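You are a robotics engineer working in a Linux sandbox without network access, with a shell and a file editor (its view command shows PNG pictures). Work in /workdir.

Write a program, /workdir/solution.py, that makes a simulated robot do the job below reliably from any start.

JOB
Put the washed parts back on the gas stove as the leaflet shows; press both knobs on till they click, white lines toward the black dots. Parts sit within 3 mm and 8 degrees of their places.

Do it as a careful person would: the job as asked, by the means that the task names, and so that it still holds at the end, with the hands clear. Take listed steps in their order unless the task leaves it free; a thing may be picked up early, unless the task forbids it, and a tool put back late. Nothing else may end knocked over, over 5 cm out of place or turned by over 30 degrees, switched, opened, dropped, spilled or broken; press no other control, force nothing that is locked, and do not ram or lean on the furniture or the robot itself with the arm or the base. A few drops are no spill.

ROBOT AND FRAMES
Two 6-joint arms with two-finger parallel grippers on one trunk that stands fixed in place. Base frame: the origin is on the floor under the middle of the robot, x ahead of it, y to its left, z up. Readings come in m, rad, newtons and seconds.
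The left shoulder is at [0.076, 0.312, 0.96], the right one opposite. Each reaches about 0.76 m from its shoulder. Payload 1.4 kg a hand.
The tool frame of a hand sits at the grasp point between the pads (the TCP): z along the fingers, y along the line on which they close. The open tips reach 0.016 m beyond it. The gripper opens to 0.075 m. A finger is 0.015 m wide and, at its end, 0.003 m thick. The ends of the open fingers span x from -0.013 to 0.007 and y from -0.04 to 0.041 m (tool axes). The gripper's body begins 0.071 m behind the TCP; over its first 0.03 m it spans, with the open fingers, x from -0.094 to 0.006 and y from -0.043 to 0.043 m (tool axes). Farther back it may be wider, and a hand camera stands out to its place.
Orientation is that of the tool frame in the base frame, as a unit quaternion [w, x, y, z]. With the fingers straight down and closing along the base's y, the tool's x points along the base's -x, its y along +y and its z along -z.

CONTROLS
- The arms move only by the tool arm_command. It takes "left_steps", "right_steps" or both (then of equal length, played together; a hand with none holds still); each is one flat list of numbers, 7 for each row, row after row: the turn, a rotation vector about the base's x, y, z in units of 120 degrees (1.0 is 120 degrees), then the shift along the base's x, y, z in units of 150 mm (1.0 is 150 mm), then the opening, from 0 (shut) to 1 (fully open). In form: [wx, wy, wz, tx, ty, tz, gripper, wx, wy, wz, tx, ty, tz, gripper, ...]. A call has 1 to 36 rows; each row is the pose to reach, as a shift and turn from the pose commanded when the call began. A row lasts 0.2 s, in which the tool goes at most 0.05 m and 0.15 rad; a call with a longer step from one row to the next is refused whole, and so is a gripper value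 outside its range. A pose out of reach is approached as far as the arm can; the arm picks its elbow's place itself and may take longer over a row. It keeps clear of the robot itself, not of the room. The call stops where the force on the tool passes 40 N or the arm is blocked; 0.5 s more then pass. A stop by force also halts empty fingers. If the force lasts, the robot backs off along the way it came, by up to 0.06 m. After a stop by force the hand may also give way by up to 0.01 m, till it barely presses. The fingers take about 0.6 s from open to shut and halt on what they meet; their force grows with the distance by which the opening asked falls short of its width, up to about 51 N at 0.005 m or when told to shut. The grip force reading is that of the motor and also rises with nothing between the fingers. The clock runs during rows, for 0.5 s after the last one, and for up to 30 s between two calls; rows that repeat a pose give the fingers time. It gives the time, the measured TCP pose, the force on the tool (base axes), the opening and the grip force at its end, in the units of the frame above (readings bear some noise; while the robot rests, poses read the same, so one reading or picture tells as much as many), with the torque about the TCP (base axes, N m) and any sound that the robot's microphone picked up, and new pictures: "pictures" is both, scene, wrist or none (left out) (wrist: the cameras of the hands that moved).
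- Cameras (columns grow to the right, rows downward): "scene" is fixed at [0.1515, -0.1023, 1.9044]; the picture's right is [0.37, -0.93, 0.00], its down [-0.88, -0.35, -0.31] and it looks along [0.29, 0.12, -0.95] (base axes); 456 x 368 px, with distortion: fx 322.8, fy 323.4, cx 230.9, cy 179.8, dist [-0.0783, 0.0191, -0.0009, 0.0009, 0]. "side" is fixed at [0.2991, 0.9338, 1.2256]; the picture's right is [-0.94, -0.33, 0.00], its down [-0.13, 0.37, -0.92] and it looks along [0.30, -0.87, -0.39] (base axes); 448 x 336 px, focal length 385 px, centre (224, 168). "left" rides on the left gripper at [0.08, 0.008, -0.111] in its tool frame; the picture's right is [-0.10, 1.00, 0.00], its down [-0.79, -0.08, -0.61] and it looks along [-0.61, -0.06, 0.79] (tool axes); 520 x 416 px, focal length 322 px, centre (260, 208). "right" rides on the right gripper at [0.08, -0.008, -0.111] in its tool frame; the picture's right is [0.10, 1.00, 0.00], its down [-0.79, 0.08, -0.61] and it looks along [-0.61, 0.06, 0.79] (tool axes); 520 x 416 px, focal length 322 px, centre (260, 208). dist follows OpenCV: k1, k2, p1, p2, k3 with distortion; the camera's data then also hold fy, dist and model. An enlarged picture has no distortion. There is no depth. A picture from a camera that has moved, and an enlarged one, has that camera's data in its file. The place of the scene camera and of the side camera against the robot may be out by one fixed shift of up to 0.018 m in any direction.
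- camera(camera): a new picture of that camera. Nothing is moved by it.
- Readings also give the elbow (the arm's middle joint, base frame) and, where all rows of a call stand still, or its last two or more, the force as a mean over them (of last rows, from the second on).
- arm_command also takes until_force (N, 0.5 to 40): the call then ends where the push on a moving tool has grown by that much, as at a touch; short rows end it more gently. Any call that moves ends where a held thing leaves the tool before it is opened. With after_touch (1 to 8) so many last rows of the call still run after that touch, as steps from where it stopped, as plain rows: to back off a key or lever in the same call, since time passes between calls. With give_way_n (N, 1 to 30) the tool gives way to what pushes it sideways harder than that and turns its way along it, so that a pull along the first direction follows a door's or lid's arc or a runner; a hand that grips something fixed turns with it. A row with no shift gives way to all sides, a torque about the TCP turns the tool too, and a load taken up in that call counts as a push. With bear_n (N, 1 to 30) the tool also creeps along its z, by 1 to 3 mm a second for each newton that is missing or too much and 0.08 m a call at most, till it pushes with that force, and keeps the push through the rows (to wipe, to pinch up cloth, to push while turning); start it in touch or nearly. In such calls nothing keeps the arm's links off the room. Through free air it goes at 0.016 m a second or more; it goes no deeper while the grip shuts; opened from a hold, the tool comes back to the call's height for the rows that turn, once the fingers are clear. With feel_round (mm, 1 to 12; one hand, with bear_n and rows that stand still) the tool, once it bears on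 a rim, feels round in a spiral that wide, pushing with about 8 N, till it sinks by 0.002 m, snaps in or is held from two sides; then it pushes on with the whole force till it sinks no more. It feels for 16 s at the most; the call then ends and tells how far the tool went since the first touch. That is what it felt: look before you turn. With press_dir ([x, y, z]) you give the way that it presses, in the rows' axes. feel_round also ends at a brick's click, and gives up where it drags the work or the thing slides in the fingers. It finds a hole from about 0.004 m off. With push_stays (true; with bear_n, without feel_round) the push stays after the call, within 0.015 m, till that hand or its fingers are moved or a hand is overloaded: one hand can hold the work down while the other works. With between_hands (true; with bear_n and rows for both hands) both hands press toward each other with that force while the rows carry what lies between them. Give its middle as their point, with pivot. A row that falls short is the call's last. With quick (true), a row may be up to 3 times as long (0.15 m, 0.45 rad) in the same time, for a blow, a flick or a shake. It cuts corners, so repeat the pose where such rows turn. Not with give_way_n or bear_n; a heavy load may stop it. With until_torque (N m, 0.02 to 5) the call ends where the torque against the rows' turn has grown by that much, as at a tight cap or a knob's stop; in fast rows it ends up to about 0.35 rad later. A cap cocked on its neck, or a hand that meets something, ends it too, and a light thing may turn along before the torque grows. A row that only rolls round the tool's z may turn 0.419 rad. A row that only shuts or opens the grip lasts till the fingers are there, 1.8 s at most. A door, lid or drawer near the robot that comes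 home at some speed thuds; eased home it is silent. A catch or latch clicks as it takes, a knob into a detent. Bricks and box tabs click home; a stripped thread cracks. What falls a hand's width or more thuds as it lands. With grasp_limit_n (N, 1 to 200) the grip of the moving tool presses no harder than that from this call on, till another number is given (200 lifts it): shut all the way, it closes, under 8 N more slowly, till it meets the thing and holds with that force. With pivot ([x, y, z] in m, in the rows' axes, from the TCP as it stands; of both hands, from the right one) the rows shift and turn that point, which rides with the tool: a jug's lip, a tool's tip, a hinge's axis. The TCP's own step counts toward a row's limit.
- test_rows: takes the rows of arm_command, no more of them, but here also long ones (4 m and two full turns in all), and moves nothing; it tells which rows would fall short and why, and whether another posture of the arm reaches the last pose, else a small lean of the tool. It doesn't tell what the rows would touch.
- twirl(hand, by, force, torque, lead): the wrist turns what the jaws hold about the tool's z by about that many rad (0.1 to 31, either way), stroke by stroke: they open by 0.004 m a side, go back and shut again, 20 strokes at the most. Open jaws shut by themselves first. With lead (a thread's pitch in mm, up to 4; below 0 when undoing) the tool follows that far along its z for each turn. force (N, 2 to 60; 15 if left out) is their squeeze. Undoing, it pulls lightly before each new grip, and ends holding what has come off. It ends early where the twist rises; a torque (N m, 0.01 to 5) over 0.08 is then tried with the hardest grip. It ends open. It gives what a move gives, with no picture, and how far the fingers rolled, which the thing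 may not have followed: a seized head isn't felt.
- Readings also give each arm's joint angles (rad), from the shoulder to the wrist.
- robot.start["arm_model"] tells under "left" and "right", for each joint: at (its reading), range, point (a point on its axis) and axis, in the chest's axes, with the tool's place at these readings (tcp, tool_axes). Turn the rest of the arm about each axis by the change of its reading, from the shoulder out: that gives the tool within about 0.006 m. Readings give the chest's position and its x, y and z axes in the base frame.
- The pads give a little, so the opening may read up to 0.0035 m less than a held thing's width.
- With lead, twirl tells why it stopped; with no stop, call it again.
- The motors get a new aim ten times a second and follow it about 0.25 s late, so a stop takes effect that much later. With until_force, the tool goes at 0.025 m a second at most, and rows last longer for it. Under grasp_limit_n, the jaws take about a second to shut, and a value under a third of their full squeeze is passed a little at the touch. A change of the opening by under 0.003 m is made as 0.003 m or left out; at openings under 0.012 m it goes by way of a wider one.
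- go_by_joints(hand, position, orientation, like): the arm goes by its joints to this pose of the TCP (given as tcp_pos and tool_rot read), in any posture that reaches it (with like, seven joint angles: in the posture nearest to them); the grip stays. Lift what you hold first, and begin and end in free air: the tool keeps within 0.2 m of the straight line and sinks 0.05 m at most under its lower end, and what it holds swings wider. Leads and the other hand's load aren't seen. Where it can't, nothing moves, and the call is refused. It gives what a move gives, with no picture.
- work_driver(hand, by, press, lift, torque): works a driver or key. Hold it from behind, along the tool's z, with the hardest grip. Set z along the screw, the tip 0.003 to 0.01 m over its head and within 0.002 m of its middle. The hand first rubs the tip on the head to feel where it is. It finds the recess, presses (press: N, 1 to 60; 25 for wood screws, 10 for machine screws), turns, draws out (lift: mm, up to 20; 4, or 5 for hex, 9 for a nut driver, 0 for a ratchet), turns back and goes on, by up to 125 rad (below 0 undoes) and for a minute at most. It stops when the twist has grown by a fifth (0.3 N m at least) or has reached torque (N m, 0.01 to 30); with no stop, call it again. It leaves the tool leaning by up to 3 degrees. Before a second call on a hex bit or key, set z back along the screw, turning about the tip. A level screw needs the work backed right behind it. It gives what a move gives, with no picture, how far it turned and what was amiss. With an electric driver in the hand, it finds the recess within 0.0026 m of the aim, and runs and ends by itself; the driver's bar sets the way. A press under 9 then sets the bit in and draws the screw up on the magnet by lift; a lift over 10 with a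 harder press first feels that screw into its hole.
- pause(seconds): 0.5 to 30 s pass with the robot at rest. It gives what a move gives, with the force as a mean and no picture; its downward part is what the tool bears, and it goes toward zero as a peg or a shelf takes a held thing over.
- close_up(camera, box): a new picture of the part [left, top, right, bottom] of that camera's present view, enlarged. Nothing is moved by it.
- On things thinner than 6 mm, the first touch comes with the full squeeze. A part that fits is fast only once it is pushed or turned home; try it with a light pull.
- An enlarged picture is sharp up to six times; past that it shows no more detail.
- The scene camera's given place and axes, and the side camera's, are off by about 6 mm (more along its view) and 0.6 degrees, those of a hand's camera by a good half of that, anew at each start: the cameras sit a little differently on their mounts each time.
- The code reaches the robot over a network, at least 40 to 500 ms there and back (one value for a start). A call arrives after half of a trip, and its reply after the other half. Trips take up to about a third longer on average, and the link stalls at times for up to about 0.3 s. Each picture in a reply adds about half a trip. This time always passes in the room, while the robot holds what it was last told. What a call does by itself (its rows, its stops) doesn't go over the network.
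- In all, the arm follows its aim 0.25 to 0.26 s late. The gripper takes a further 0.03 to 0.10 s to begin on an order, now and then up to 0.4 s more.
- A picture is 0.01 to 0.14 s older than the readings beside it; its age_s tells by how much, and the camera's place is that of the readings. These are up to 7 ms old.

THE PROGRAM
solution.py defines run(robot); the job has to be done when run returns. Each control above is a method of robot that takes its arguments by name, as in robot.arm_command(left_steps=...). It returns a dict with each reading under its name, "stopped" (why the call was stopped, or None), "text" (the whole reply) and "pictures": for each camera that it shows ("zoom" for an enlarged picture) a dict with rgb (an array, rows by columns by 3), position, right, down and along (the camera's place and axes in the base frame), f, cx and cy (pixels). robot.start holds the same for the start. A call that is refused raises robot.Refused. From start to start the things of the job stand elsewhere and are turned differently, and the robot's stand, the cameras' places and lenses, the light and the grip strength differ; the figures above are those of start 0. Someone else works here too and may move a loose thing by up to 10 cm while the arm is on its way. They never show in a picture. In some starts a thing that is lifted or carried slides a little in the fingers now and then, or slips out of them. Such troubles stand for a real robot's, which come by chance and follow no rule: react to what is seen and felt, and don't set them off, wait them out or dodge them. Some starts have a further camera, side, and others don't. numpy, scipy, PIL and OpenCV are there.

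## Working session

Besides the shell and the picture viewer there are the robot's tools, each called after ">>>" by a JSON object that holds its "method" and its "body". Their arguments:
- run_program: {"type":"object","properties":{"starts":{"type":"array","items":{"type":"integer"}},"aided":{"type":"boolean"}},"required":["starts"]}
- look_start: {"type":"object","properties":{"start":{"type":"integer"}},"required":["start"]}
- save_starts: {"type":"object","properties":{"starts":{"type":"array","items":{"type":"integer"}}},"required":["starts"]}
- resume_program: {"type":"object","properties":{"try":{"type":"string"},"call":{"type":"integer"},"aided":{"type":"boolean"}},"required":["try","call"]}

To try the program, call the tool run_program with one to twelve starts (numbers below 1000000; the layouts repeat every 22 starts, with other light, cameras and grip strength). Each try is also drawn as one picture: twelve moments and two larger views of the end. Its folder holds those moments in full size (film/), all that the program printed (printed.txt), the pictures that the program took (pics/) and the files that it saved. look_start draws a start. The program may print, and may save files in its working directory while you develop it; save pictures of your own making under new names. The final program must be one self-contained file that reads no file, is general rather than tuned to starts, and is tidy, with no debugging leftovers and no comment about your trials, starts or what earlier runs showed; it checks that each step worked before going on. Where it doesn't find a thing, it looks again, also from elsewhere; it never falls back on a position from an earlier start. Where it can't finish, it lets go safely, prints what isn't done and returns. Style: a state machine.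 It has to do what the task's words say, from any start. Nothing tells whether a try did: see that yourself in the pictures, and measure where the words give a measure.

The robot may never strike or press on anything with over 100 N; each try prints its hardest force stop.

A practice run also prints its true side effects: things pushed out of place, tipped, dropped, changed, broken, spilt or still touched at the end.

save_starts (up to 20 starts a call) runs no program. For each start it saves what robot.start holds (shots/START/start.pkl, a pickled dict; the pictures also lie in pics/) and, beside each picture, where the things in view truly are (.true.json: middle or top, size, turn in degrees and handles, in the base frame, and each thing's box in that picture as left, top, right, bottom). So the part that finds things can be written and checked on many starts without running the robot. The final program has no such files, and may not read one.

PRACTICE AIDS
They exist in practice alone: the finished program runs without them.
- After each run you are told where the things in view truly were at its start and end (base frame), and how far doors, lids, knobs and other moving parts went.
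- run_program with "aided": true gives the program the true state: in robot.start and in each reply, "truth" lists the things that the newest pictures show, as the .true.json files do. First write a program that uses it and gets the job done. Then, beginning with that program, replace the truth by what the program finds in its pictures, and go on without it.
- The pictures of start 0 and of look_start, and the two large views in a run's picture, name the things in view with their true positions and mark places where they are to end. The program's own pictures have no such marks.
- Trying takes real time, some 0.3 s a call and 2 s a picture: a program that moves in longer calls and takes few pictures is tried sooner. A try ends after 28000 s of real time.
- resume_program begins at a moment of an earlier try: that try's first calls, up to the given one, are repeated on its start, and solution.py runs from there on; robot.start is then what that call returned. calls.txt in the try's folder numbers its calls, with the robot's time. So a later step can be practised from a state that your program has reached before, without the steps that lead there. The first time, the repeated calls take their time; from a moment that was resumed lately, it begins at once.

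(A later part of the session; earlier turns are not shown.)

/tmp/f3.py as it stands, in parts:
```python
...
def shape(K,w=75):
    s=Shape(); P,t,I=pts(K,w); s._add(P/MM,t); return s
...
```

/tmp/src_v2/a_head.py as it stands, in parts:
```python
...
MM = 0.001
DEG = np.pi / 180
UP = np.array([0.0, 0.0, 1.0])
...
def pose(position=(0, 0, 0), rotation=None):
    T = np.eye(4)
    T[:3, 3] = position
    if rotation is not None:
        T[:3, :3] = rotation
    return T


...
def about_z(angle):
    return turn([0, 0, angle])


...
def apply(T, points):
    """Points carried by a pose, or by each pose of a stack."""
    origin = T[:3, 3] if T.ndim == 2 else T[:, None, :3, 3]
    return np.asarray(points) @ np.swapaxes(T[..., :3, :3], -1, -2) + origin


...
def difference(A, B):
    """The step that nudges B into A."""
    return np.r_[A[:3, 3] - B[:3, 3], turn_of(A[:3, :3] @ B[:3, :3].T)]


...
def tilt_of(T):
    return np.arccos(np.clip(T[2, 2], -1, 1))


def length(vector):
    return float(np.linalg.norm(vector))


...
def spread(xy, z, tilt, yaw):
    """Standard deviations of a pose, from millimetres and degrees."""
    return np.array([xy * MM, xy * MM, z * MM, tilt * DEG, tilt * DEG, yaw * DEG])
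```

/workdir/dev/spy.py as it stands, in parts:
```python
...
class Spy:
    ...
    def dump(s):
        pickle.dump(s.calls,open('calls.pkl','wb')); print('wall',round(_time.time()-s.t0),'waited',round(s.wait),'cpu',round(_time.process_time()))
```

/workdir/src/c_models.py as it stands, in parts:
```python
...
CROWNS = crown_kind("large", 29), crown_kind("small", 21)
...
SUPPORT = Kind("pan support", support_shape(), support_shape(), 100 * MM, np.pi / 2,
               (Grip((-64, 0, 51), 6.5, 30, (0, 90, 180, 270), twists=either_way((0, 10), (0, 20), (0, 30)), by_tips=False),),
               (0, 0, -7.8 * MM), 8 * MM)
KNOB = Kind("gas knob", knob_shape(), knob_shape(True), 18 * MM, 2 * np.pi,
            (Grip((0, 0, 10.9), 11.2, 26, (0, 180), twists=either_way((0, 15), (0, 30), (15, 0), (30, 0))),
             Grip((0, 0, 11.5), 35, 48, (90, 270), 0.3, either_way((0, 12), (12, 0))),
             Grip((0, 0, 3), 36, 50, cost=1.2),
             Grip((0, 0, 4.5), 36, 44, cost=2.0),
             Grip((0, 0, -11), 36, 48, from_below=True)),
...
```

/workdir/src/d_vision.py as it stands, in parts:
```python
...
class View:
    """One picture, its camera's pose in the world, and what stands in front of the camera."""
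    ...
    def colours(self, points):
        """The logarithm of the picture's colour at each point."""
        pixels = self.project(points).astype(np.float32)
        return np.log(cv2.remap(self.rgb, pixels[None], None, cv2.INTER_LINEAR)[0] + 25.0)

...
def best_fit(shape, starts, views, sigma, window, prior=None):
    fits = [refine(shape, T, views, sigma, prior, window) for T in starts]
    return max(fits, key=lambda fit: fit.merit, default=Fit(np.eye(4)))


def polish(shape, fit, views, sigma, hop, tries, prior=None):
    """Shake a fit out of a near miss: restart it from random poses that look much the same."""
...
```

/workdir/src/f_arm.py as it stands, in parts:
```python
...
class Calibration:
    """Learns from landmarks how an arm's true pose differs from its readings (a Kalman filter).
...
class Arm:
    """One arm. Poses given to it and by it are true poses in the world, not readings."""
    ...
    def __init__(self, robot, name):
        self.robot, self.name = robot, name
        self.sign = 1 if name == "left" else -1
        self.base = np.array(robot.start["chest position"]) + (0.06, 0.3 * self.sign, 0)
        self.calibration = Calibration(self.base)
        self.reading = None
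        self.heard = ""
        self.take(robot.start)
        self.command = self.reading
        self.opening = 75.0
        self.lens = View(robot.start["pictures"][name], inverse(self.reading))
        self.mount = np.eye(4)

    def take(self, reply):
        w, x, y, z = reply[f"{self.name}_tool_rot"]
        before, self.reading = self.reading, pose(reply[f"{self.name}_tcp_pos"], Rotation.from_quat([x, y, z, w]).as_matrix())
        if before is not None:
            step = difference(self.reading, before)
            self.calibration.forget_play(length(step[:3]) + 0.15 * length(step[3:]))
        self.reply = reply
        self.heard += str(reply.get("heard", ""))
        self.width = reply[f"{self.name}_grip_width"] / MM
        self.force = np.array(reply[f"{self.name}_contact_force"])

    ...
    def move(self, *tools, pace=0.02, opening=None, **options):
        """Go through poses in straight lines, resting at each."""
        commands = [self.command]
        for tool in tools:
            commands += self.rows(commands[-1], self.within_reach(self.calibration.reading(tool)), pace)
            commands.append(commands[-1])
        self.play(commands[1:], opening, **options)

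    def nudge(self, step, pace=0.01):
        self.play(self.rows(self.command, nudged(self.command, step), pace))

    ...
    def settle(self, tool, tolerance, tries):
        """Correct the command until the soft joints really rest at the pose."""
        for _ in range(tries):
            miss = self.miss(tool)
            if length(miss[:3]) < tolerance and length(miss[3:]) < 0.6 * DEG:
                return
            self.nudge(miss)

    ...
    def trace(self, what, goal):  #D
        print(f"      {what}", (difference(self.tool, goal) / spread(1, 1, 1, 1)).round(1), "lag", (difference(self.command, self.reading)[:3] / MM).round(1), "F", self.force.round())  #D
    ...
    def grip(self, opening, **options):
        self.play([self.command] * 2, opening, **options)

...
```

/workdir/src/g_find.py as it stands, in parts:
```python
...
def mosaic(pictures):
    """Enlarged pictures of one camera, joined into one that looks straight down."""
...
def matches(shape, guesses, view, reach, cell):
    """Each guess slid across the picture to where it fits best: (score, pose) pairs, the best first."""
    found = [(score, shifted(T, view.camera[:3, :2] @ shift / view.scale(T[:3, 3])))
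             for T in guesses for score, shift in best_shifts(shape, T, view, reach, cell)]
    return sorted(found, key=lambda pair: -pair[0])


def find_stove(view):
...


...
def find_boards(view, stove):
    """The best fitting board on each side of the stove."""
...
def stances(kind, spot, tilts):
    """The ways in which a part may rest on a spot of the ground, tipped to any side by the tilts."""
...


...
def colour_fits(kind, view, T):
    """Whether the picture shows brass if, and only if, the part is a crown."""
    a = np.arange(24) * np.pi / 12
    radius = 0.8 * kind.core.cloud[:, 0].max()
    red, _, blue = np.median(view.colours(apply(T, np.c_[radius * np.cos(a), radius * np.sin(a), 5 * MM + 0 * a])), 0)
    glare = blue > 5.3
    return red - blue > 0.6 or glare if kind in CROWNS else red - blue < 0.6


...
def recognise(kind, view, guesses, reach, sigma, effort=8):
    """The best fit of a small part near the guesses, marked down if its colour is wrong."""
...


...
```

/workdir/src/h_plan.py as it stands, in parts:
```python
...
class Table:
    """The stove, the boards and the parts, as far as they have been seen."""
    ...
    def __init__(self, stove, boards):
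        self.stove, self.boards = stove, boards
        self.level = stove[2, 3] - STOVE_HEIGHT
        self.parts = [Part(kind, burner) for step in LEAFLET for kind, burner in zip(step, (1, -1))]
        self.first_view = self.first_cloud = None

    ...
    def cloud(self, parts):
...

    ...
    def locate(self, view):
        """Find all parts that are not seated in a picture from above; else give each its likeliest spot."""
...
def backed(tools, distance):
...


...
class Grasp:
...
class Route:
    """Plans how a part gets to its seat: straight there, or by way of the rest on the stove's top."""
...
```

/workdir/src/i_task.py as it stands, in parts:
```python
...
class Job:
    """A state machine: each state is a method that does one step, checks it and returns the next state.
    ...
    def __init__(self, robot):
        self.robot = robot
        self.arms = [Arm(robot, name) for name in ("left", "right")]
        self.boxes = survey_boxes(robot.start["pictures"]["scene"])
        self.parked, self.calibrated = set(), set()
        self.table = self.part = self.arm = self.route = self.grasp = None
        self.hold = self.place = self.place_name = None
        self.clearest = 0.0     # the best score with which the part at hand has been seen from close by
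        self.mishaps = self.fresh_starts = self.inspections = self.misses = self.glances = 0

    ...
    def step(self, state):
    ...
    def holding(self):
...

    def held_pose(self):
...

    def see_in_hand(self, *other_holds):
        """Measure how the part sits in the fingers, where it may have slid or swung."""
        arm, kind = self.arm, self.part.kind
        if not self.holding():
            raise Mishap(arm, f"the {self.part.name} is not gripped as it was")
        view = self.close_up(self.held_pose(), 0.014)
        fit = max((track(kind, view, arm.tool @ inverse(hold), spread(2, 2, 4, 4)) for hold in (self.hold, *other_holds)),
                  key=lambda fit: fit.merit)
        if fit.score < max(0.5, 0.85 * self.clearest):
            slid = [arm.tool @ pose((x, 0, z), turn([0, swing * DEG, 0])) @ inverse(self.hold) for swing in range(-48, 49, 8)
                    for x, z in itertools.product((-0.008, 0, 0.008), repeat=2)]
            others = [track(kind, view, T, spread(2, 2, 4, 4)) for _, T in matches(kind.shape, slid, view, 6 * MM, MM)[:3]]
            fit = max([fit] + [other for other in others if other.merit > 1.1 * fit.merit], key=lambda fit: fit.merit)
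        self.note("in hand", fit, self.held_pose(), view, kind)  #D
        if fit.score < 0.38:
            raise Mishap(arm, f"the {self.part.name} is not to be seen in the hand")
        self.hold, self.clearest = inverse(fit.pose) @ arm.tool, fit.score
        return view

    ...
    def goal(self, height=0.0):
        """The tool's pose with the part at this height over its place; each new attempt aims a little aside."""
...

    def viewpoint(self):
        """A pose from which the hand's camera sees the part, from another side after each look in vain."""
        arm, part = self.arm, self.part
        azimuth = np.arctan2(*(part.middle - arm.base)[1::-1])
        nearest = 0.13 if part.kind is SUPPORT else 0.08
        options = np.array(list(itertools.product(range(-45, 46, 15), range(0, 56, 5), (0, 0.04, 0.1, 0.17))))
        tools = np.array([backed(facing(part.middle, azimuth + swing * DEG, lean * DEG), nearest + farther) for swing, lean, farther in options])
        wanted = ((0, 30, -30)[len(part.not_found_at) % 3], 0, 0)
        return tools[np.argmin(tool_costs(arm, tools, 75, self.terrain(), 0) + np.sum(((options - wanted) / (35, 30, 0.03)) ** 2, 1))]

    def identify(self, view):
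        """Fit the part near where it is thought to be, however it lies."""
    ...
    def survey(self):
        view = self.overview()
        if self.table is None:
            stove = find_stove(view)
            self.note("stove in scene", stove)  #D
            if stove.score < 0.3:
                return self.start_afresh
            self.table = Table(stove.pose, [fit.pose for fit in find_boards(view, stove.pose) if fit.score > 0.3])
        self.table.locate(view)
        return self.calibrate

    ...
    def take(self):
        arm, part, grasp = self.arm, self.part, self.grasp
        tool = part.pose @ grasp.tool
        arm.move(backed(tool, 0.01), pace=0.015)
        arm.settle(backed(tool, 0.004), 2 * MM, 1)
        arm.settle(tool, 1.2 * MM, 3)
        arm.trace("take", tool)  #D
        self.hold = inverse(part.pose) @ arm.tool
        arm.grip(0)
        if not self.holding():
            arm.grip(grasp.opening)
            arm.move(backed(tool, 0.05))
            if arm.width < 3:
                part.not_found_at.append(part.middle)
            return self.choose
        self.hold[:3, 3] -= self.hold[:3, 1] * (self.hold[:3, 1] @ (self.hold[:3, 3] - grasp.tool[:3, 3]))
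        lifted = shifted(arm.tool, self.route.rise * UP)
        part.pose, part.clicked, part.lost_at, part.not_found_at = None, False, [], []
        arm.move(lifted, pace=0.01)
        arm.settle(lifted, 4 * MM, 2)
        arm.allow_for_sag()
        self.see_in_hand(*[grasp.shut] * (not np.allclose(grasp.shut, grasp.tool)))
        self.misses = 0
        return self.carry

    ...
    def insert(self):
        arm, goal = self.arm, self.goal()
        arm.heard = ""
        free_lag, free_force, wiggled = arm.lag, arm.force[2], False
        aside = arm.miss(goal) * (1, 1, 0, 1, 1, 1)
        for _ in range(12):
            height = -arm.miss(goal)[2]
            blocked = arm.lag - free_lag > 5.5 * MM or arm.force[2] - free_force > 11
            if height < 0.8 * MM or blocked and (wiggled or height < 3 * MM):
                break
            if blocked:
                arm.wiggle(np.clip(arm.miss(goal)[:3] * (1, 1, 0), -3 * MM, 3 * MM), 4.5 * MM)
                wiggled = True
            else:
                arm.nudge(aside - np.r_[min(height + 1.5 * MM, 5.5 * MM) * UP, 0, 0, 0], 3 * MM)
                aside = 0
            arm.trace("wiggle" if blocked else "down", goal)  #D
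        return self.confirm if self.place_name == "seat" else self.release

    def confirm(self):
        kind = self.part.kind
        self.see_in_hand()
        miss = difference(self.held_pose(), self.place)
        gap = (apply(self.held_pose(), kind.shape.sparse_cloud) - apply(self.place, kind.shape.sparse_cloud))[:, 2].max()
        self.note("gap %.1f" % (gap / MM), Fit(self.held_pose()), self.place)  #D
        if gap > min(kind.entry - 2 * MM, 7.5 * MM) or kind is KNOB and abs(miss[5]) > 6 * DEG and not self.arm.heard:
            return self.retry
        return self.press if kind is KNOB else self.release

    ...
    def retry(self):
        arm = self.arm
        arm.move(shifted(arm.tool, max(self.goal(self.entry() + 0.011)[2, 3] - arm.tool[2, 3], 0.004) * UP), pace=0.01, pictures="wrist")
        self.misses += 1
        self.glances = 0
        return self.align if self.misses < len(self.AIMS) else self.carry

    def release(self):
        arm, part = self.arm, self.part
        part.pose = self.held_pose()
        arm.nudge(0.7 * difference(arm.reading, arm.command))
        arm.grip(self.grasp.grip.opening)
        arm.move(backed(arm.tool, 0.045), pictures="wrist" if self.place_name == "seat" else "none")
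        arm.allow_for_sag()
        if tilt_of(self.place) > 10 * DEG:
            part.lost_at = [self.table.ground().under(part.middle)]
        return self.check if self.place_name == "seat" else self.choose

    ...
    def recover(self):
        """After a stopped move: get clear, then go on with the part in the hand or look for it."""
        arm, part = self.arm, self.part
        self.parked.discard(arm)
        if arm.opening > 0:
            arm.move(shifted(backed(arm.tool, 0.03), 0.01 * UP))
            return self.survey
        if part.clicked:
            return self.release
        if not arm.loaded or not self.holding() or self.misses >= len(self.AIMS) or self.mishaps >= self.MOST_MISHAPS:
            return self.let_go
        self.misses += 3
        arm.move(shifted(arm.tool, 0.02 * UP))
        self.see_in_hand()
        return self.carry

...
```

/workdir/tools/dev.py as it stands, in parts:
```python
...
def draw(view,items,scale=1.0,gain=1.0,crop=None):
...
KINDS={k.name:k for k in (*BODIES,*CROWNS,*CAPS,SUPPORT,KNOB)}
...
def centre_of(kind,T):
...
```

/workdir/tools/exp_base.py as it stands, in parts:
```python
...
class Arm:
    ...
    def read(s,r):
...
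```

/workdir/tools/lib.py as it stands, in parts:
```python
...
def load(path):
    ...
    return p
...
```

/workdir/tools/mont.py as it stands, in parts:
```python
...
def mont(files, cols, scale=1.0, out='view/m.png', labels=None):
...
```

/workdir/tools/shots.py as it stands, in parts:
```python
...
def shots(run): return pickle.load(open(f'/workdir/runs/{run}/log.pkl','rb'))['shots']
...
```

```bash
cd /workdir && cat dev/log.py dev/spy.py dev/stop4.py; cat tools/res.py tools/shots.py tools/calls.py tools/dev.py; cat /tmp/t8.py /tmp/lay.py
```

```text
import base64, zlib, builtins, traceback
_LOG=open('log.txt','w')
def print(*a): builtins.print(*a,file=_LOG,flush=True)
_U=spread(1,1,1,1)
def _fmt(v,n=1): return '['+' '.join(f'{x:.{n}f}' for x in v)+']'
class Dev(Job):
    stop_after=None
    def note(s,what,fit=None,ref=None,view=None,kind=None):
        n=len(s.robot.calls); txt=f'  #{n} {what}'
        if fit is not None:
            if fit.score: txt+=f' s{fit.score:.2f} m{fit.merit:.0f}'
            if ref is not None: txt+=' '+_fmt(difference(fit.pose,ref)/_U)
            if kind is not None: txt+=f' tilt{tilt_of(fit.pose)/DEG:.0f}'
        if what.startswith('down'): a=s.arm; txt+=f' lag{_fmt(difference(a.command,a.reading)[:3]/MM)} F{_fmt(a.force,0)}'
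        print(txt)
        if view is not None:
            s.shots.append(dict(n=n,what=what,jpg=cv2.imencode('.png',view.rgb)[1],focal=view.focal,centre=view.centre,camera=view.camera,reported=view.reported,
              kind=kind.name if kind else None,pose=None if fit is None else fit.pose,ref=ref,tool=s.arm.tool,width=s.arm.width,stove=s.table.stove,hold=s.hold,part=s.table.parts.index(s.part) if s.part else -1))
    def snapshot(s,state):
        idx=lambda l,x: None if x is None else list(l).index(x)
        t=s.table
        return dict(state=state.__name__,n=len(s.robot.calls),
          arms=[{k:v for k,v in a.__dict__.items() if k not in('robot','reply','lens','calibration')}|dict(cal=dict(a.calibration.__dict__),lens=(a.lens.camera,a.lens.focal,a.lens.centre,a.lens.size)) for a in s.arms],
          parked=[a in s.parked for a in s.arms],table=t and dict(stove=t.stove,boards=t.boards,parts=[{k:v for k,v in p.__dict__.items() if k!='kind'} for p in t.parts]),
          part=t and idx(t.parts,s.part),arm=idx(s.arms,s.arm),grip=s.part and s.grip in s.part.kind.grips and idx(s.part.kind.grips,s.grip),
          rest={k:v for k,v in s.__dict__.items() if k not in('robot','arms','parked','table','part','arm','grip','route','shots','snaps','scene') and not callable(v)},
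          scene={k:v for k,v in getattr(s,'scene',{}).items()} and None)
    def restore(s,robot,d):
        s.robot=robot; s.arms=[]
        for x in d['arms']:
            a=Arm.__new__(Arm); x=dict(x); cal=x.pop('cal'); lens=x.pop('lens'); a.__dict__.update(x); a.robot=robot; a.reply=robot.start
            a.calibration=Calibration(a.base); a.calibration.__dict__.update(cal); a.lens=View.__new__(View); a.lens.camera,a.lens.focal,a.lens.centre,a.lens.size=lens; s.arms.append(a)
        s.parked={a for a,p in zip(s.arms,d['parked']) if p}; s.table=Table(d['table']['stove'],d['table']['boards'])
        for p,x in zip(s.table.parts,d['table']['parts']): p.__dict__.update(x)
        s.part=None if d['part'] is None else s.table.parts[d['part']]; s.arm=None if d['arm'] is None else s.arms[d['arm']]
        s.grip=s.part and s.part.kind.grips[d['grip'] or 0]; s.__dict__.update(d['rest'])
        if s.part: s.route=Route(s.table,s.arms,s.part)
        robot.calls+=[None]*d['n']
        return getattr(s,d['state'])
    def go(s,state):
        s.shots=[]; s.snaps=[]
        try:
            while state:
                s.snaps.append(pickle.dumps(s.snapshot(state)))
                t=next((c['reply']['t'] for c in s.robot.calls[::-1] if c and 't' in c['reply']),0)
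                name=state.__name__
                if name=='look': print('==',s.part.name,s.arm.name,f't{t:.0f}')
                extra=''
                if name in('approach','carry','align'): extra=f' g{s.part.kind.grips.index(s.grip)} lean{np.arccos(-s.hold[2,2])/DEG:.0f} w{s.arm.width:.1f} F{_fmt(s.arm.force,0)}'
                print(f'#{len(s.robot.calls)} {name}{extra}')
                state=s.step(state)
                if state and s.stop_after and s.stop_after(state): break
        except Exception: print(traceback.format_exc()); builtins.print(traceback.format_exc()[-600:])
        finally:
            builtins.print('seated',''.join('X' if p.seated else '.' for p in s.table.parts),'tries',[p.tries for p in s.table.parts])
            s.robot.dump(); pickle.dump(dict(shots=s.shots,snaps=s.snaps),open('log.pkl','wb'))
RESUME=None
def run(robot):
    robot=Spy(robot)
    if RESUME:
        job=Dev.__new__(Dev); job.go(job.restore(robot,pickle.loads(zlib.decompress(base64.b64decode(RESUME)))))
    else:
        job=Dev(robot); job.go(job.wake)
import pickle, time as _time
np.set_printoptions(precision=4,suppress=True,linewidth=200)
class Spy:
    def __init__(s,robot):
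        s.robot=robot; s.start=robot.start; s.Refused=robot.Refused; s.calls=[]; s.t0=_time.time(); s.wait=0
    def __getattr__(s,name):
        f=getattr(s.robot,name)
        def g(**kw):
            t=_time.time(); r=f(**kw); s.wait+=_time.time()-t
            s.calls.append(dict(name=name,kw=kw,wall=_time.time()-t,reply={k:v for k,v in r.items() if k not in('pictures',)}))
            odd=[l for l in r['text'].split('\n') if not l.startswith(('left','right','t:','chest','stops so'))]
            if name=='arm_command' and odd: print('  !',len(s.calls),odd)
            return r
        return g
    def dump(s):
        pickle.dump(s.calls,open('calls.pkl','wb')); print('wall',round(_time.time()-s.t0),'waited',round(s.wait),'cpu',round(_time.process_time()))
Dev.stop_after=lambda s,state: state.__name__=='choose' and s.table.parts[2].seated
"""usage: res.py RUN CALL [state]: write dev/resume.py from the snapshot at that call"""
import sys,pickle,base64,zlib
L=pickle.load(open(f'/workdir/runs/{sys.argv[1]}/log.pkl','rb'))
S=[b for b in L['snaps'] if pickle.loads(b)['n']==int(sys.argv[2]) and (len(sys.argv)<4 or pickle.loads(b)['state']==sys.argv[3])]
print(pickle.loads(S[0])['state']); open('/workdir/dev/resume.py','w').write('RESUME=%r\n'%base64.b64encode(zlib.compress(S[0])))
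exec(open('/workdir/tools/dev.py').read())
def shotview(s):
    v=View.__new__(View); v.rgb=cv2.imdecode(s['jpg'],1); v.focal=s['focal']; v.centre=s['centre']; v.camera=s['camera']; v.reported=s['reported']
    v.size=np.array(v.rgb.shape[1::-1]); v._slopes={}; v._fields={}; v.screens=[(hand_screen(round(s['width'])),s['tool'],1.5*MM)]; return v
def shots(run): return pickle.load(open(f'/workdir/runs/{run}/log.pkl','rb'))['shots']
if __name__=='__main__':
    ims=[];labs=[]
    run=sys.argv[1]; lo,hi=int(sys.argv[2]),int(sys.argv[3]); sc=float(sys.argv[4]) if len(sys.argv)>4 else 0.6
    for s in shots(run):
        if lo<=s['n']<=hi:
            v=shotview(s); items=[(KINDS[s['kind']].shape,s['pose'])] if s['pose'] is not None and s['kind'] else [(STOVE,s['stove'])]
            ims.append(draw(v,items,sc,1.3)); labs.append(f"{s['n']} {s['what']}")
    mont(ims,min(len(ims),int(1900/(520*sc))),labels=labs)
import pickle,sys,numpy as np
np.set_printoptions(precision=4,suppress=True,linewidth=200)
C=pickle.load(open(f'/workdir/runs/{sys.argv[1]}/calls.pkl','rb'))
for i in range(int(sys.argv[2]),min(int(sys.argv[3])+1,len(C)+1)):
    c=C[i-1]
    if not c or c['name'] in('close_up','camera'): continue
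    r=c['reply']; h='left' if 'left_steps' in c['kw'] or c['kw'].get('hand')=='left' else 'right'
    rows=np.reshape(c['kw'].get(h+'_steps',[0]*7),(-1,7))
    print(i,h[0],f"t{r['t']}",len(rows),'d',(rows[-1,3:6]*150).round(1),'g%.0f'%(rows[-1,6]*75),'p',(np.array(r[h+'_tcp_pos'])*1000).round(1),'F',np.round(r[h+'_contact_force']),'M',r[h+'_moment'],'w%.1f'%(r[h+'_grip_width']*1000),'gf',r[h+'_gripper_force'],{k:v for k,v in c['kw'].items() if 'steps' not in k} or '',r['stopped'] or '',[l for l in r['text'].split('\n') if not l.startswith(('left','right','t:','chest','stopped'))] or '')
import sys,os,glob,pickle,json,time
sys.path.insert(0,'/workdir/tools')
for _f in sorted(glob.glob('/workdir/src/*.py')): exec(compile(open(_f).read(),_f,'exec'))
from lib import load
from mont import mont
np.set_printoptions(precision=4,suppress=True,linewidth=200)
def draw(view,items,scale=1.0,gain=1.0,crop=None):
    im=cv2.resize(np.clip(255*(view.rgb[:,:,::-1]/255.)**(1/gain),0,255).astype(np.uint8),None,fx=scale,fy=scale,interpolation=cv2.INTER_CUBIC)
    allp=[]
    for k,(shape,T) in enumerate(items):
        P,t=view.visible_edges(shape,T)
        if len(P)==0: continue
        px,n=view.trace(T,P,t); allp.append(px)
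        for p in px: cv2.circle(im,tuple(np.round(((p+0.5)*scale-0.5)*8).astype(int)),7,[(0,255,0),(255,0,255),(255,255,0),(0,128,255)][k%4],-1,cv2.LINE_AA,3)
    if crop and allp:
        px=allp[0]*scale; c=(px.min(0)+px.max(0))/2; h=max((px.max(0)-px.min(0)).max()*0.65,20)
        M=np.array([[crop/2/h,0,crop/2-c[0]*crop/2/h],[0,crop/2/h,crop/2-c[1]*crop/2/h]])
        im=cv2.warpAffine(im,M,(crop,crop))
    return im
def bundle(build,par,free,obs,sig=None,iters=6,window=1.0,verbose=True):
    """obs: list of [views,T]; refine the shape's parameters and all poses"""
    par=dict(par); sig=spread(20,20,10,10) if sig is None else sig
    for it in range(iters):
        shape=build(**par); H=np.zeros((len(free),)*2); g=np.zeros(len(free)); sc=[]
        alts=[build(**(par|{k:par[k]+1e-4})) for k in free]
        for o in obs:
            f=refine(shape,o[1],o[0],sig,window=window*MM,rounds=5); o[1]=T=f.pose; sc.append(f.score)
            A=np.zeros((6+len(free),)*2); b=np.zeros(6+len(free))
            for view in o[0]:
                eye=apply(inverse(T),view.eye)
                def raw(s):
                    h=s.hides; s.hides=lambda p,e,margin=0: np.zeros(len(p),bool); r=s.edges(eye); s.hides=h; return r
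                P,t=raw(shape); keep=~shape.hides(P,eye,-0.12*MM); W=apply(T,P); keep&=view.inside(view.project(W))&((W-view.eye)@view.camera[:3,2]>0.03)
                for scr,pl,m in view.screens: keep&=~scr.hides(apply(inverse(pl),W),apply(inverse(pl),view.eye),m)
                if keep.sum()<8: continue
                px,n=view.trace(T,P[keep],t[keep]); s=view.scale(W[keep].mean(0))
                off,fa=view.nearest_edges(px,n,max(2.0,window*MM*s*(1 if it<iters-2 else 0.5)))
                J=[]
                for k in range(6):
                    e=np.zeros(6); e[k]=1e-6; J.append(np.sum((view.project(apply(nudged(T,e),P[keep]))-px)*n,1)/1e-6)
                for a in alts:
                    Q=raw(a)[0]
                    J.append(np.sum((view.project(apply(T,Q[keep]))-px)*n,1)/1e-4 if len(Q)==len(P) else 0*off)
                J=np.array(J).T; A+=J.T@(fa[:,None]*J); b+=J.T@(fa*off)
            A[:6,:6]+=np.diag(sig**-2.0); K=A[6:,:6]@np.linalg.inv(A[:6,:6])
            H+=A[6:,6:]-K@A[:6,6:]; g+=b[6:]-K@b[:6]
        C=np.linalg.inv(H+np.eye(len(free))*0.3); d=C@g
        for k,x in zip(free,d): par[k]+=x
    if verbose: print('scores',np.round(sc,2)); print(', '.join(f'{k}={par[k]:.2f}±{s:.2f}' for k,s in zip(free,np.sqrt(np.diag(C)))))
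    return par
KINDS={k.name:k for k in (*BODIES,*CROWNS,*CAPS,SUPPORT,KNOB)}
def wristview(l):
    v=View(l['pic']); v.camera=l['camera']; v.screens=[(hand_screen(75),l['tool'],1.5*MM)]; return v
def centre_of(kind,T):
    c=kind.shape.cloud; return apply(T,(c.min(0)+c.max(0))/2)
exec(open('/tmp/lay.py').read())
for st in map(int,sys.argv[1:]):
    tb=layout(st); row=[]; t0=time.time()
    for p in tb.parts:
        if p.pose is None: row.append(short(p.kind)+' ??'); continue
        txt=short(p.kind)
        for leg in range(3):
            r=Route(tb,arms,p); g=r.best_grasp(None)
            if g is None: txt+=' NONE'; break
            pl=r.best_place(g,g.shut,('seat','rest')); tw=length(difference(g.tool,g.shut)[3:])/DEG
            txt+=f" {g.arm.name[0].upper()}g{p.kind.grips.index(g.grip)} l{np.arccos(-g.shut[2,2])/DEG:.0f}"+(f" tw{tw:.0f}" if tw>1 else '')+(f" c{g.cost:.1f}" if leg==0 else '')
            p.pose=pl[1]
            if pl[0]=='seat': break
        p.seated=True; p.pose=tb.seat(p); row.append(txt)
    print(st,round(tb.stove[1,3],2),' | '.join(row),round(time.time()-t0))
exec(open('/workdir/tools/dev.py').read())
from truth import things
P=pickle.load(open('/tmp/poses1.pkl','rb'))
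class FA(Arm):
    def __init__(s,name):
        s.name=name; s.sign=1 if name=='left' else -1; s.base=np.array((0.06,0.3*s.sign,0.96)); s.calibration=Calibration(s.base); s.calibration.errors[:]=0
arms=[FA('left'),FA('right')]
def short(k): return k.name[0]+k.name.split()[-1][:3]
def layout(st):
    f=f'/tmp/lay{st}.pkl'
    if not os.path.exists(f):
        L=pickle.load(open(f'runs/011_start{st}/log.pkl','rb')); v=mosaic(L['tiles']); S=L['stove']; off=L['off'].copy(); off[2]=S[2,3]-0.81
        pickle.dump((shifted(S,-off),[shifted(b.pose,-off) for b in find_boards(v,S)],off),open(f,'wb'))
    S,B,off=pickle.load(open(f,'rb')); tb=Table(S,B); g=tb.ground()
    for (s,i),(name,T,score,c,ground,t) in P.items():
        if s!=st: continue
        k=KINDS[name]; T=shifted(T,c-centre_of(k,T)-off); T=shifted(T,-UP*np.clip(g.drop(apply(T,k.shape.cloud)),-0.004,0.004))
        cand=[p for p in tb.parts if p.kind is k]
        p=cand[0] if len(cand)==1 or T[1,3]>tb.stove[1,3] else cand[1]
        p.pose=T
    return tb
```

```bash
cd /workdir && python - <<'E'
import re
p='src/i_task.py'; s=open(p).read()
s=s.replace("""        if not self.holding():
            arm.grip(grasp.opening)
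            arm.move(backed(tool, 0.05))
            if arm.width < 3:
                part.not_found_at.append(part.middle)
            return self.choose
""","""        if not self.holding():
            if not arm.loaded:
                part.not_found_at.append(part.middle)
            arm.grip(grasp.opening)
            arm.move(backed(tool, 0.05))
            return self.choose
""")
s=s.replace("""        arm.heard = ""
        free_lag""","""        arm.clicked = False
        free_lag""")
s=s.replace("and not self.arm.heard:","and not self.arm.clicked:")
s=s.replace("""        arm, part = self.arm, self.part
        for _ in range(12):
            part.clicked = "snap" in arm.heard or "click" in arm.heard
            if part.clicked or arm.force[2] > 32:
                break
            arm.nudge(np.r_[-3 * MM * UP, 0, 0, 0], 3 * MM)
            arm.trace("press", self.goal())  #D
        return self.release if part.clicked else self.retry
""","""        arm = self.arm
        for _ in range(12):
            if arm.clicked or arm.force[2] > 32:
                break
            arm.nudge(np.r_[-3 * MM * UP, 0, 0, 0], 3 * MM)
            arm.trace("press", self.goal())  #D
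        return self.release if arm.clicked else self.retry
""")
s=s.replace("""        part.pose = self.held_pose()
        arm.nudge(0.7""","""        part.pose, part.clicked = self.held_pose(), arm.clicked
        arm.nudge(0.7""")
s=s.replace("""        if part.clicked:
            return self.release
""","""        if arm.clicked and part.kind is KNOB:
            return self.release
""")
s=s.replace("""        part.pose, part.clicked, part.lost_at, part.not_found_at = None, False, [], []
        arm.move(lifted, pace=0.01)
        arm.settle(lifted, 4 * MM, 2)
""","""        part.pose, part.clicked, part.lost_at, part.not_found_at = None, False, [], []
        arm.clicked = False
        arm.move(lifted, pace=0.01)
        arm.settle(lifted, 4 * MM, 2)
        arm.clicked = False
""")
open(p,'w').write(s)
p='src/f_arm.py'; s=open(p).read()
s=s.replace('''        self.heard = ""\n''','''        self.clicked = False    # whether a click was heard since this was last cleared\n''')
s=s.replace('''        self.heard += str(reply.get("heard", ""))\n''','''        self.clicked |= any(sound in str(reply.get("heard")) for sound in ("snap", "click"))\n''')
open(p,'w').write(s)
E
cat > dev/log.py <<'E'

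import base64, zlib, builtins, traceback
_LOG=open('log.txt','w')
def print(*a): builtins.print(*a,file=_LOG,flush=True)
_U=spread(1,1,1,1)
def _fmt(v,n=1): return '['+' '.join(f'{x:.{n}f}' for x in v)+']'
class Dev(Job):
    stop_after=None
    def note(s,what,fit=None,ref=None,view=None,kind=None):
        n=len(s.robot.calls); txt=f'  #{n} {what}'
        if fit is not None:
            if fit.score: txt+=f' s{fit.score:.2f} m{fit.merit:.0f}'
            if ref is not None: txt+=' '+_fmt(difference(fit.pose,ref)/_U)
            if kind is not None: txt+=f' tilt{tilt_of(fit.pose)/DEG:.0f}'
        print(txt)
        if view is not None:
            s.shots.append(dict(n=n,what=what,jpg=cv2.imencode('.png',view.rgb)[1],focal=view.focal,centre=view.centre,camera=view.camera,reported=view.reported,
              kind=kind.name if kind else None,pose=None if fit is None else fit.pose,ref=ref,tool=s.arm.tool,width=s.arm.width,stove=s.table.stove,hold=s.hold,part=s.table.parts.index(s.part) if s.part else -1,
              others=[p.pose for p in s.table.parts]))
    def overview(s):
        v=Job.overview(s); s.overviews.append(dict(n=len(s.robot.calls),png=cv2.imencode('.png',np.clip(v.rgb,0,255).round().astype(np.uint8))[1],camera=v.camera,focal=v.focal,centre=v.centre)); return v
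    def snapshot(s,state):
        idx=lambda l,x: None if x is None or x not in l else list(l).index(x)
        t=s.table; g=s.grasp
        return dict(state=state.__name__,n=len(s.robot.calls),
          arms=[{k:v for k,v in a.__dict__.items() if k not in('robot','reply','lens','calibration')}|dict(cal=dict(a.calibration.__dict__),lens=(a.lens.camera,a.lens.focal,a.lens.centre,a.lens.size)) for a in s.arms],
          parked=[a in s.parked for a in s.arms],calibrated=[a in s.calibrated for a in s.arms],
          table=t and dict(stove=t.stove,boards=t.boards,first_cloud=t.first_cloud,parts=[{k:v for k,v in p.__dict__.items() if k!='kind'} for p in t.parts]),
          part=t and idx(t.parts,s.part),arm=idx(s.arms,s.arm),
          grasp=g and s.part and g.grip in s.part.kind.grips and dict(g.__dict__,arm=idx(s.arms,g.arm),grip=idx(s.part.kind.grips,g.grip)),
          origin=s.route and s.route.origin,
          rest={k:v for k,v in s.__dict__.items() if k not in('robot','arms','parked','calibrated','table','part','arm','grasp','route','shots','snaps','overviews') and not callable(v)})
    def restore(s,robot,d):
        s.robot=robot; s.arms=[]
        for x in d['arms']:
            a=Arm.__new__(Arm); x=dict(x); cal=x.pop('cal'); lens=x.pop('lens'); a.__dict__.update(x); a.robot=robot; a.reply=robot.start
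            a.calibration=Calibration(a.base); a.calibration.__dict__.update(cal); a.lens=View.__new__(View); a.lens.camera,a.lens.focal,a.lens.centre,a.lens.size=lens; s.arms.append(a)
        s.parked={a for a,p in zip(s.arms,d['parked']) if p}; s.calibrated={a for a,p in zip(s.arms,d['calibrated']) if p}
        s.table=Table(d['table']['stove'],d['table']['boards']); s.table.first_cloud=d['table']['first_cloud']
        if d.get('first'): s.table.first_view=overview_view(d['first'])
        for p,x in zip(s.table.parts,d['table']['parts']): p.__dict__.update(x)
        s.part=None if d['part'] is None else s.table.parts[d['part']]; s.arm=None if d['arm'] is None else s.arms[d['arm']]
        g=d['grasp']; s.grasp=Grasp(**dict(g,arm=s.arms[g['arm']],grip=s.part.kind.grips[g['grip']])) if g else None
        s.__dict__.update(d['rest']); s.route=None
        if s.part:
            was=s.part.pose
            if was is None: s.part.pose=pose(d['origin'])
            s.route=Route(s.table,s.arms,s.part); s.part.pose=was
        robot.calls+=[None]*d['n']
        return getattr(s,d['state'])
    def go(s,state):
        s.shots=[]; s.snaps=[]; s.overviews=[]; events=[]
        try:
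            while state:
                s.snaps.append(pickle.dumps(s.snapshot(state)))
                t=next((c['reply']['t'] for c in s.robot.calls[::-1] if c and 't' in c['reply']),0)
                name=state.__name__
                if name=='look': print('==',s.part.name,s.arm.name,f't{t:.0f}')
                extra=''
                if name in('approach','carry','align'):
                    H=s.grasp.tool if name=='approach' else s.hold
                    extra=f' g{s.part.kind.grips.index(s.grasp.grip)} lean{np.arccos(-H[2,2])/DEG:.0f} w{s.arm.width:.1f} F{_fmt(s.arm.force,0)} '+(f'c{s.grasp.cost:.1f} tw{length(difference(s.grasp.tool,s.grasp.shut)[3:])/DEG:.0f}' if name=='approach' else s.place_name if name=='align' else '')
                if name in('retry','recover','let_go','start_afresh') or name=='survey' and s.table: events.append(f"{name[:3]}{s.table.parts.index(s.part) if s.part else ''}")
                print(f'#{len(s.robot.calls)} {name}{extra}')
                state=s.step(state)
                if state and s.stop_after and s.stop_after(state): break
        except Exception: print(traceback.format_exc()); builtins.print(traceback.format_exc()[-600:])
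        finally:
            if s.table: builtins.print('seated',''.join('X' if p.seated else '.' for p in s.table.parts),'tries',''.join('%x'%p.tries for p in s.table.parts),*events[:25])
            s.robot.dump(); pickle.dump(dict(shots=s.shots,snaps=s.snaps,overviews=s.overviews),open('log.pkl','wb'))
def overview_view(o):
    v=View.__new__(View); v.rgb=cv2.imdecode(o['png'],1).astype(np.float32); v.focal=o['focal']; v.centre=o['centre']; v.camera=v.reported=o['camera']
    v.size=np.array(v.rgb.shape[1::-1]); v._slopes={}; v._fields={}; v.screens=[]; return v
RESUME=None
def run(robot):
    robot=Spy(robot)
    if RESUME:
        job=Dev.__new__(Dev); job.go(job.restore(robot,pickle.loads(zlib.decompress(base64.b64decode(RESUME)))))
    else:
        job=Dev(robot); job.go(job.wake)
E
cat > tools/res.py <<'E'
"""usage: res.py RUN CALL [state]: write dev/resume.py from the snapshot at that call"""
import sys,pickle,base64,zlib,cv2
L=pickle.load(open(f'/workdir/runs/{sys.argv[1]}/log.pkl','rb'))
S=[pickle.loads(b) for b in L['snaps']]
S=[d for d in S if d['n']==int(sys.argv[2]) and (len(sys.argv)<4 or d['state']==sys.argv[3])][0]
if L['overviews']:
    o=dict(L['overviews'][0]); o['png']=cv2.imencode('.jpg',cv2.imdecode(o['png'],1),[1,90])[1]; S['first']=o
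print(S['state']); open('/workdir/dev/resume.py','w').write('RESUME=%r\n'%base64.b64encode(zlib.compress(pickle.dumps(S))))
E
cat tools/lib.py tools/truth.py; ls runs | tail -30; ls runs/014_start0/pics | head -20; ls runs/014_start0/pics | grep zoom | wc -l
```

```text
import json,glob,cv2,numpy as np,pickle
from scipy.spatial.transform import Rotation as Rot
np.set_printoptions(precision=4,suppress=True,linewidth=200)
def load(path):
    path=path.replace('.png','').replace('.json','')
    p=json.load(open(path+'.json')); 
    for k in ('position','right','down','along'): p[k]=np.array(p[k],float)
    p['rgb']=cv2.imread(path+'.png')[:,:,::-1].copy()
    return p
def camR(p):
    R=np.stack([p['right'],p['down'],p['along']],1); u,_,v=np.linalg.svd(R); return u@v
def proj(p,X):
    c=(np.atleast_2d(X)-p['position'])@camR(p)
    return np.stack([p['f']*c[:,0]/c[:,2]+p['cx'],p['f']*c[:,1]/c[:,2]+p['cy']],1)
def back(p,uv,z):
    uv=np.atleast_2d(uv).astype(float)
    d=np.stack([(uv[:,0]-p['cx'])/p['f'],(uv[:,1]-p['cy'])/p['f'],np.ones(len(uv))],1)@camR(p).T
    return p['position']+d*((z-p['position'][2])/d[:,2])[:,None]
import json,glob,sys,pickle
def things(s):
    out=[]
    for c in ['scene','side','left','right']:
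        try: T=json.load(open(f'shots/{s}/pics/000_{c}.true.json'))['things']
        except Exception: continue
        for t in T:
            if not any(t['name']==o['name'] and t['centre']==o['centre'] for o in out): out.append(t)
    return out
if __name__=='__main__':
    import collections
    D=collections.defaultdict(list)
    for s in range(24):
        for t in things(s):
            n=t['name']
            if n in('pan support','gas knob'): n+=' L' if t['centre'][1]>0 else ' R'
            D[n].append((s,t))
    for n,l in D.items():
        print(n, l[0][1]['size'])
        print('  '+' | '.join(f"{s}: {t['centre'][0]:.3f} {t['centre'][1]:.3f} {t['foot_top_z'][0]:.3f}-{t['foot_top_z'][1]:.3f} y{t['yaw']:.0f} t{t['tilt']}" for s,t in l))
005_start0
006_start0
007_start0
008_start0
008_start12
008_start2
008_start8
009_start0
010_start1
011_start1
011_start10
011_start11
011_start12
011_start13
011_start14
011_start2
011_start21
011_start4
011_start5
011_start7
011_start9
012_start0
012_start4
013_start0
013_start4
013_start5
014_start0
014_start10
014_start14
014_start4
000_left.json
000_left.png
000_right.json
000_right.png
000_scene.json
000_scene.png
000_side.json
000_side.png
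004_zoom.json
004_zoom.png
005_zoom.json
005_zoom.png
006_zoom.json
006_zoom.png
007_zoom.json
007_zoom.png
009_zoom.json
009_zoom.png
010_zoom.json
010_zoom.png
182
```

```bash
cd /workdir && cat > /tmp/loc1.py <<'E'
exec(open('/workdir/tools/dev.py').read())
import builtins
_p=print
for st in map(int,sys.argv[1:]):
    L=pickle.load(open(f'runs/011_start{st}/log.pkl','rb')); t0=time.time(); v=mosaic(L['tiles'])
    S=find_stove(v); tb=Table(S.pose,[f.pose for f in find_boards(v,S.pose) if f.score>0.3])
    out=[]; print=lambda *a: out.append(a[0])
    tb.locate(v); print=_p
    off=L['off'].copy(); off[2]=S.pose[2,3]-0.81
    row=[]
    for p,o in zip(tb.parts,range(10)):
        if p.pose is None: row.append(p.name+' NONE'); continue
        c=[np.array(t['centre'])+off for t in L['truth'] if t['name']==p.kind.name]
        d=min((centre_of(p.kind,p.pose)-x for x in c),key=length)
        row.append(f"{length(d[:2])/MM:.0f}/{d[2]/MM:.0f}")
    print(st,f's{S.score:.2f}',len(tb.boards),' '.join(row),[o for o in out if 'guess' in o],'min m',min(int(o.split(' m')[-1].split()[0]) for o in out if 'found' in o),round(time.time()-t0))
E
(python /tmp/loc1.py 1 2 4 5 7 9 > /tmp/a.txt 2>&1 &) ; python /tmp/loc1.py 10 11 12 13 14 21; sleep 5; cat /tmp/a.txt; grep -n "survey" runs/014_start0/log.txt
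```

```text
10 s0.70 2 3/-1 1/5 2/2 2/0 2/5 4/3 3/0 3/1 3/-0 7/-7 ['  guessed gas knob of the right burner'] min m 58 50
11 s0.65 2 4/1 4/4 4/1 2/5 0/8 4/2 1/5 5/4 1/8 4/4 [] min m 71 46
12 s0.68 2 3/2 1/2 2/3 2/1 2/-3 4/-1 3/0 3/0 3/0 3/2 [] min m 53 49
13 s0.66 2 4/1 4/3 2/1 4/1 1/7 4/-0 3/1 5/2 0/4 4/3 [] min m 51 47
14 s0.67 2 2/2 2/-2 3/-2 2/0 1/-0 2/3 2/-2 1/0 2/-1 0/1 [] min m 67 45
21 s0.71 2 4/2 1/-0 2/-0 3/0 2/3 3/4 3/1 2/-0 2/5 3/1 [] min m 63 43
1 s0.64 2 3/6 1/0 1/1 1/1 3/5 4/9 2/6 2/-0 2/7 6/-8 ['  guessed gas knob of the right burner'] min m 57 38
2 s0.71 2 2/2 0/4 0/3 4/1 3/1 4/10 2/2 0/4 2/4 1/1 [] min m 68 42
4 s0.62 2 2/1 1/3 2/-8 2/1 2/6 2/3 2/1 1/2 1/3 1/3 ['  guessed large burner crown of the left burner'] min m 66 47
5 s0.69 2 3/-2 2/-1 2/-1 2/1 1/-1 4/7 2/-1 2/0 2/-1 1/-0 [] min m 68 43
7 s0.68 2 2/1 1/6 1/1 2/0 2/0 1/1 2/1 1/3 2/1 3/3 [] min m 66 41
9 s0.70 2 0/1 1/2 0/1 0/0 2/9 0/1 1/1 1/1 1/4 0/4 [] min m 70 45
2:#0 survey
193:#210 survey
206:#226 survey
219:#242 survey
```

```bash
cd /workdir && cat > /tmp/loc2.py <<'E'
exec(open('/workdir/tools/dev.py').read())
ims=[]
for st,name,side in ((10,'gas knob',-1),(1,'gas knob',-1),(4,'large burner crown',0)):
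    L=pickle.load(open(f'runs/011_start{st}/log.pkl','rb')); v=mosaic(L['tiles']); S=L['stove']
    off=L['off'].copy(); off[2]=S[2,3]-0.81
    t=[t for t in L['truth'] if t['name']==name and t['centre'][1]*side>=0][0]; c=np.array(t['centre'])+off
    k=KINDS[name]; spot=np.r_[c[:2],t['foot_top_z'][0]+off[2]]
    res=[]
    for kk in KINDS.values():
        if kk is SUPPORT: continue
        f=recognise(kk,v,stances(kk,spot,(0,30) if kk is KNOB else (0,25,50)),10*MM,spread(5,2,6,10),2)
        res.append(f"{kk.name[0]+kk.name.split()[-1]} s{f.score:.2f} m{f.merit:.0f} c{colour_fits(kk,v,f.pose)}")
        if kk is k:
            ims.append(draw(v,[(k.shape,f.pose)],4,1.3,crop=400))
            a = np.arange(24) * np.pi / 12; radius = 0.8 * k.core.cloud[:, 0].max()
            print(np.median(v.colours(apply(f.pose, np.c_[radius * np.cos(a), radius * np.sin(a), 5 * MM + 0 * a])), 0))
    print(st,t['tilt'],res)
mont(ims,3)
E
rm -f view/m.png; python /tmp/loc2.py
```

```text
[4.0796 3.8312 3.6317]
10 29 ['lbody s0.25 m-19 cTrue', 'sbody s0.35 m6 cTrue', 'lcrown s0.14 m1 cFalse', 'scrown s0.21 m9 cFalse', 'lcap s0.36 m13 cTrue', 'scap s0.53 m45 cTrue', 'gknob s0.47 m28 cTrue']
[4.3061 4.0431 3.8475]
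1 34 ['lbody s0.24 m-29 cTrue', 'sbody s0.25 m-20 cTrue', 'lcrown s0.11 m-3 cFalse', 'scrown s0.18 m4 cFalse', 'lcap s0.28 m-9 cTrue', 'scap s0.44 m26 cTrue', 'gknob s0.42 m5 cTrue']
[5.4806 5.4618 5.0006]
4 17 ['lbody s0.42 m36 cTrue', 'sbody s0.22 m17 cFalse', 'lcrown s0.37 m44 cFalse', 'scrown s0.32 m-8 cTrue', 'lcap s0.75 m91 cTrue', 'scap s0.22 m11 cFalse', 'gknob s0.23 m-16 cTrue']<string>:8: RuntimeWarning: invalid value encountered in power
<string>:8: RuntimeWarning: invalid value encountered in cast
```

View /workdir/view/m.png

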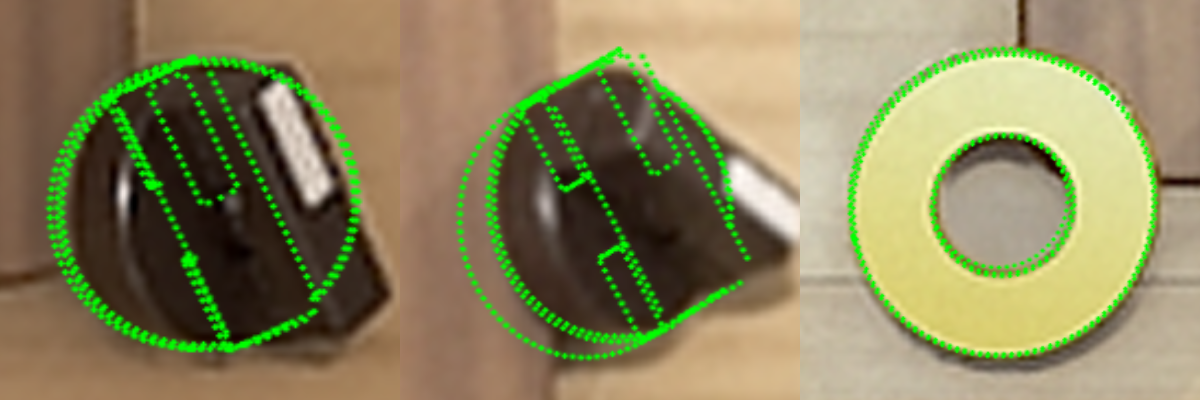

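```bash
cd /workdir && python - <<'E'
p='src/g_find.py'; s=open(p).read()
s=s.replace("""    glare = blue > 5.3
    return red - blue > 0.6 or glare if kind in CROWNS else red - blue < 0.6
""","""    warmth = red - blue + 0.6 * max(red - 5.0, 0)    # glare bleaches the colour
    return warmth > 0.5 or blue > 5.3 if kind in CROWNS else warmth < 0.68
""")
open(p,'w').write(s)
E
cat > /tmp/loc3.py <<'E'
exec(open('/workdir/tools/dev.py').read())
for st in (10,1,2,5,7,9,12,13):
  L=pickle.load(open(f'runs/011_start{st}/log.pkl','rb')); v=mosaic(L['tiles']); S=L['stove']
  off=L['off'].copy(); off[2]=S[2,3]-0.81
  for t in L['truth']:
    if t['name']!='gas knob' or t['tilt']<10: continue
    c=np.array(t['centre'])+off; k=KNOB; spot=np.r_[c[:2],t['foot_top_z'][0]+off[2]]; row=[]
    for tilts,eff,core in (((0,30),2,1),((0,30),5,1),((0,20,35),5,1),((0,30),3,0)):
        t0=time.time(); G=stances(k,spot,tilts)
        if core: f=recognise(k,v,G,10*MM,spread(5,2,6,10),eff)
        else:
            G=G+[T@pose(rotation=about_z(np.pi)) for T in G]
            f=best_fit(k.shape,[T for _,T in matches(k.shape,G,v,10*MM,1.5*MM)[:eff]],[v],spread(5,2,6,10),3*MM); f=polish(k.shape,f,[v],spread(5,2,6,10),spread(3,2,7,5),6)
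        row.append(f"s{f.score:.2f} m{f.merit:.0f} t{tilt_of(f.pose)/DEG:.0f} {time.time()-t0:.1f}s")
    print(st,t['tilt'],' | '.join(row))
E
python /tmp/loc3.py
```

```text
10 29 s0.47 m28 t12 0.5s | s0.57 m70 t19 0.6s | s0.56 m69 t19 0.9s | s0.57 m73 t33 0.8s
1 34 s0.42 m5 t12 0.5s | s0.52 m58 t40 0.6s | s0.52 m57 t40 0.9s | s0.52 m58 t40 0.7s
2 30 s0.57 m75 t34 0.5s | s0.57 m75 t34 0.5s | s0.56 m71 t23 0.7s | s0.57 m75 t34 0.6s
5 33 s0.59 m79 t29 0.4s | s0.59 m79 t29 0.5s | s0.59 m79 t29 0.7s | s0.59 m80 t28 0.6s
```

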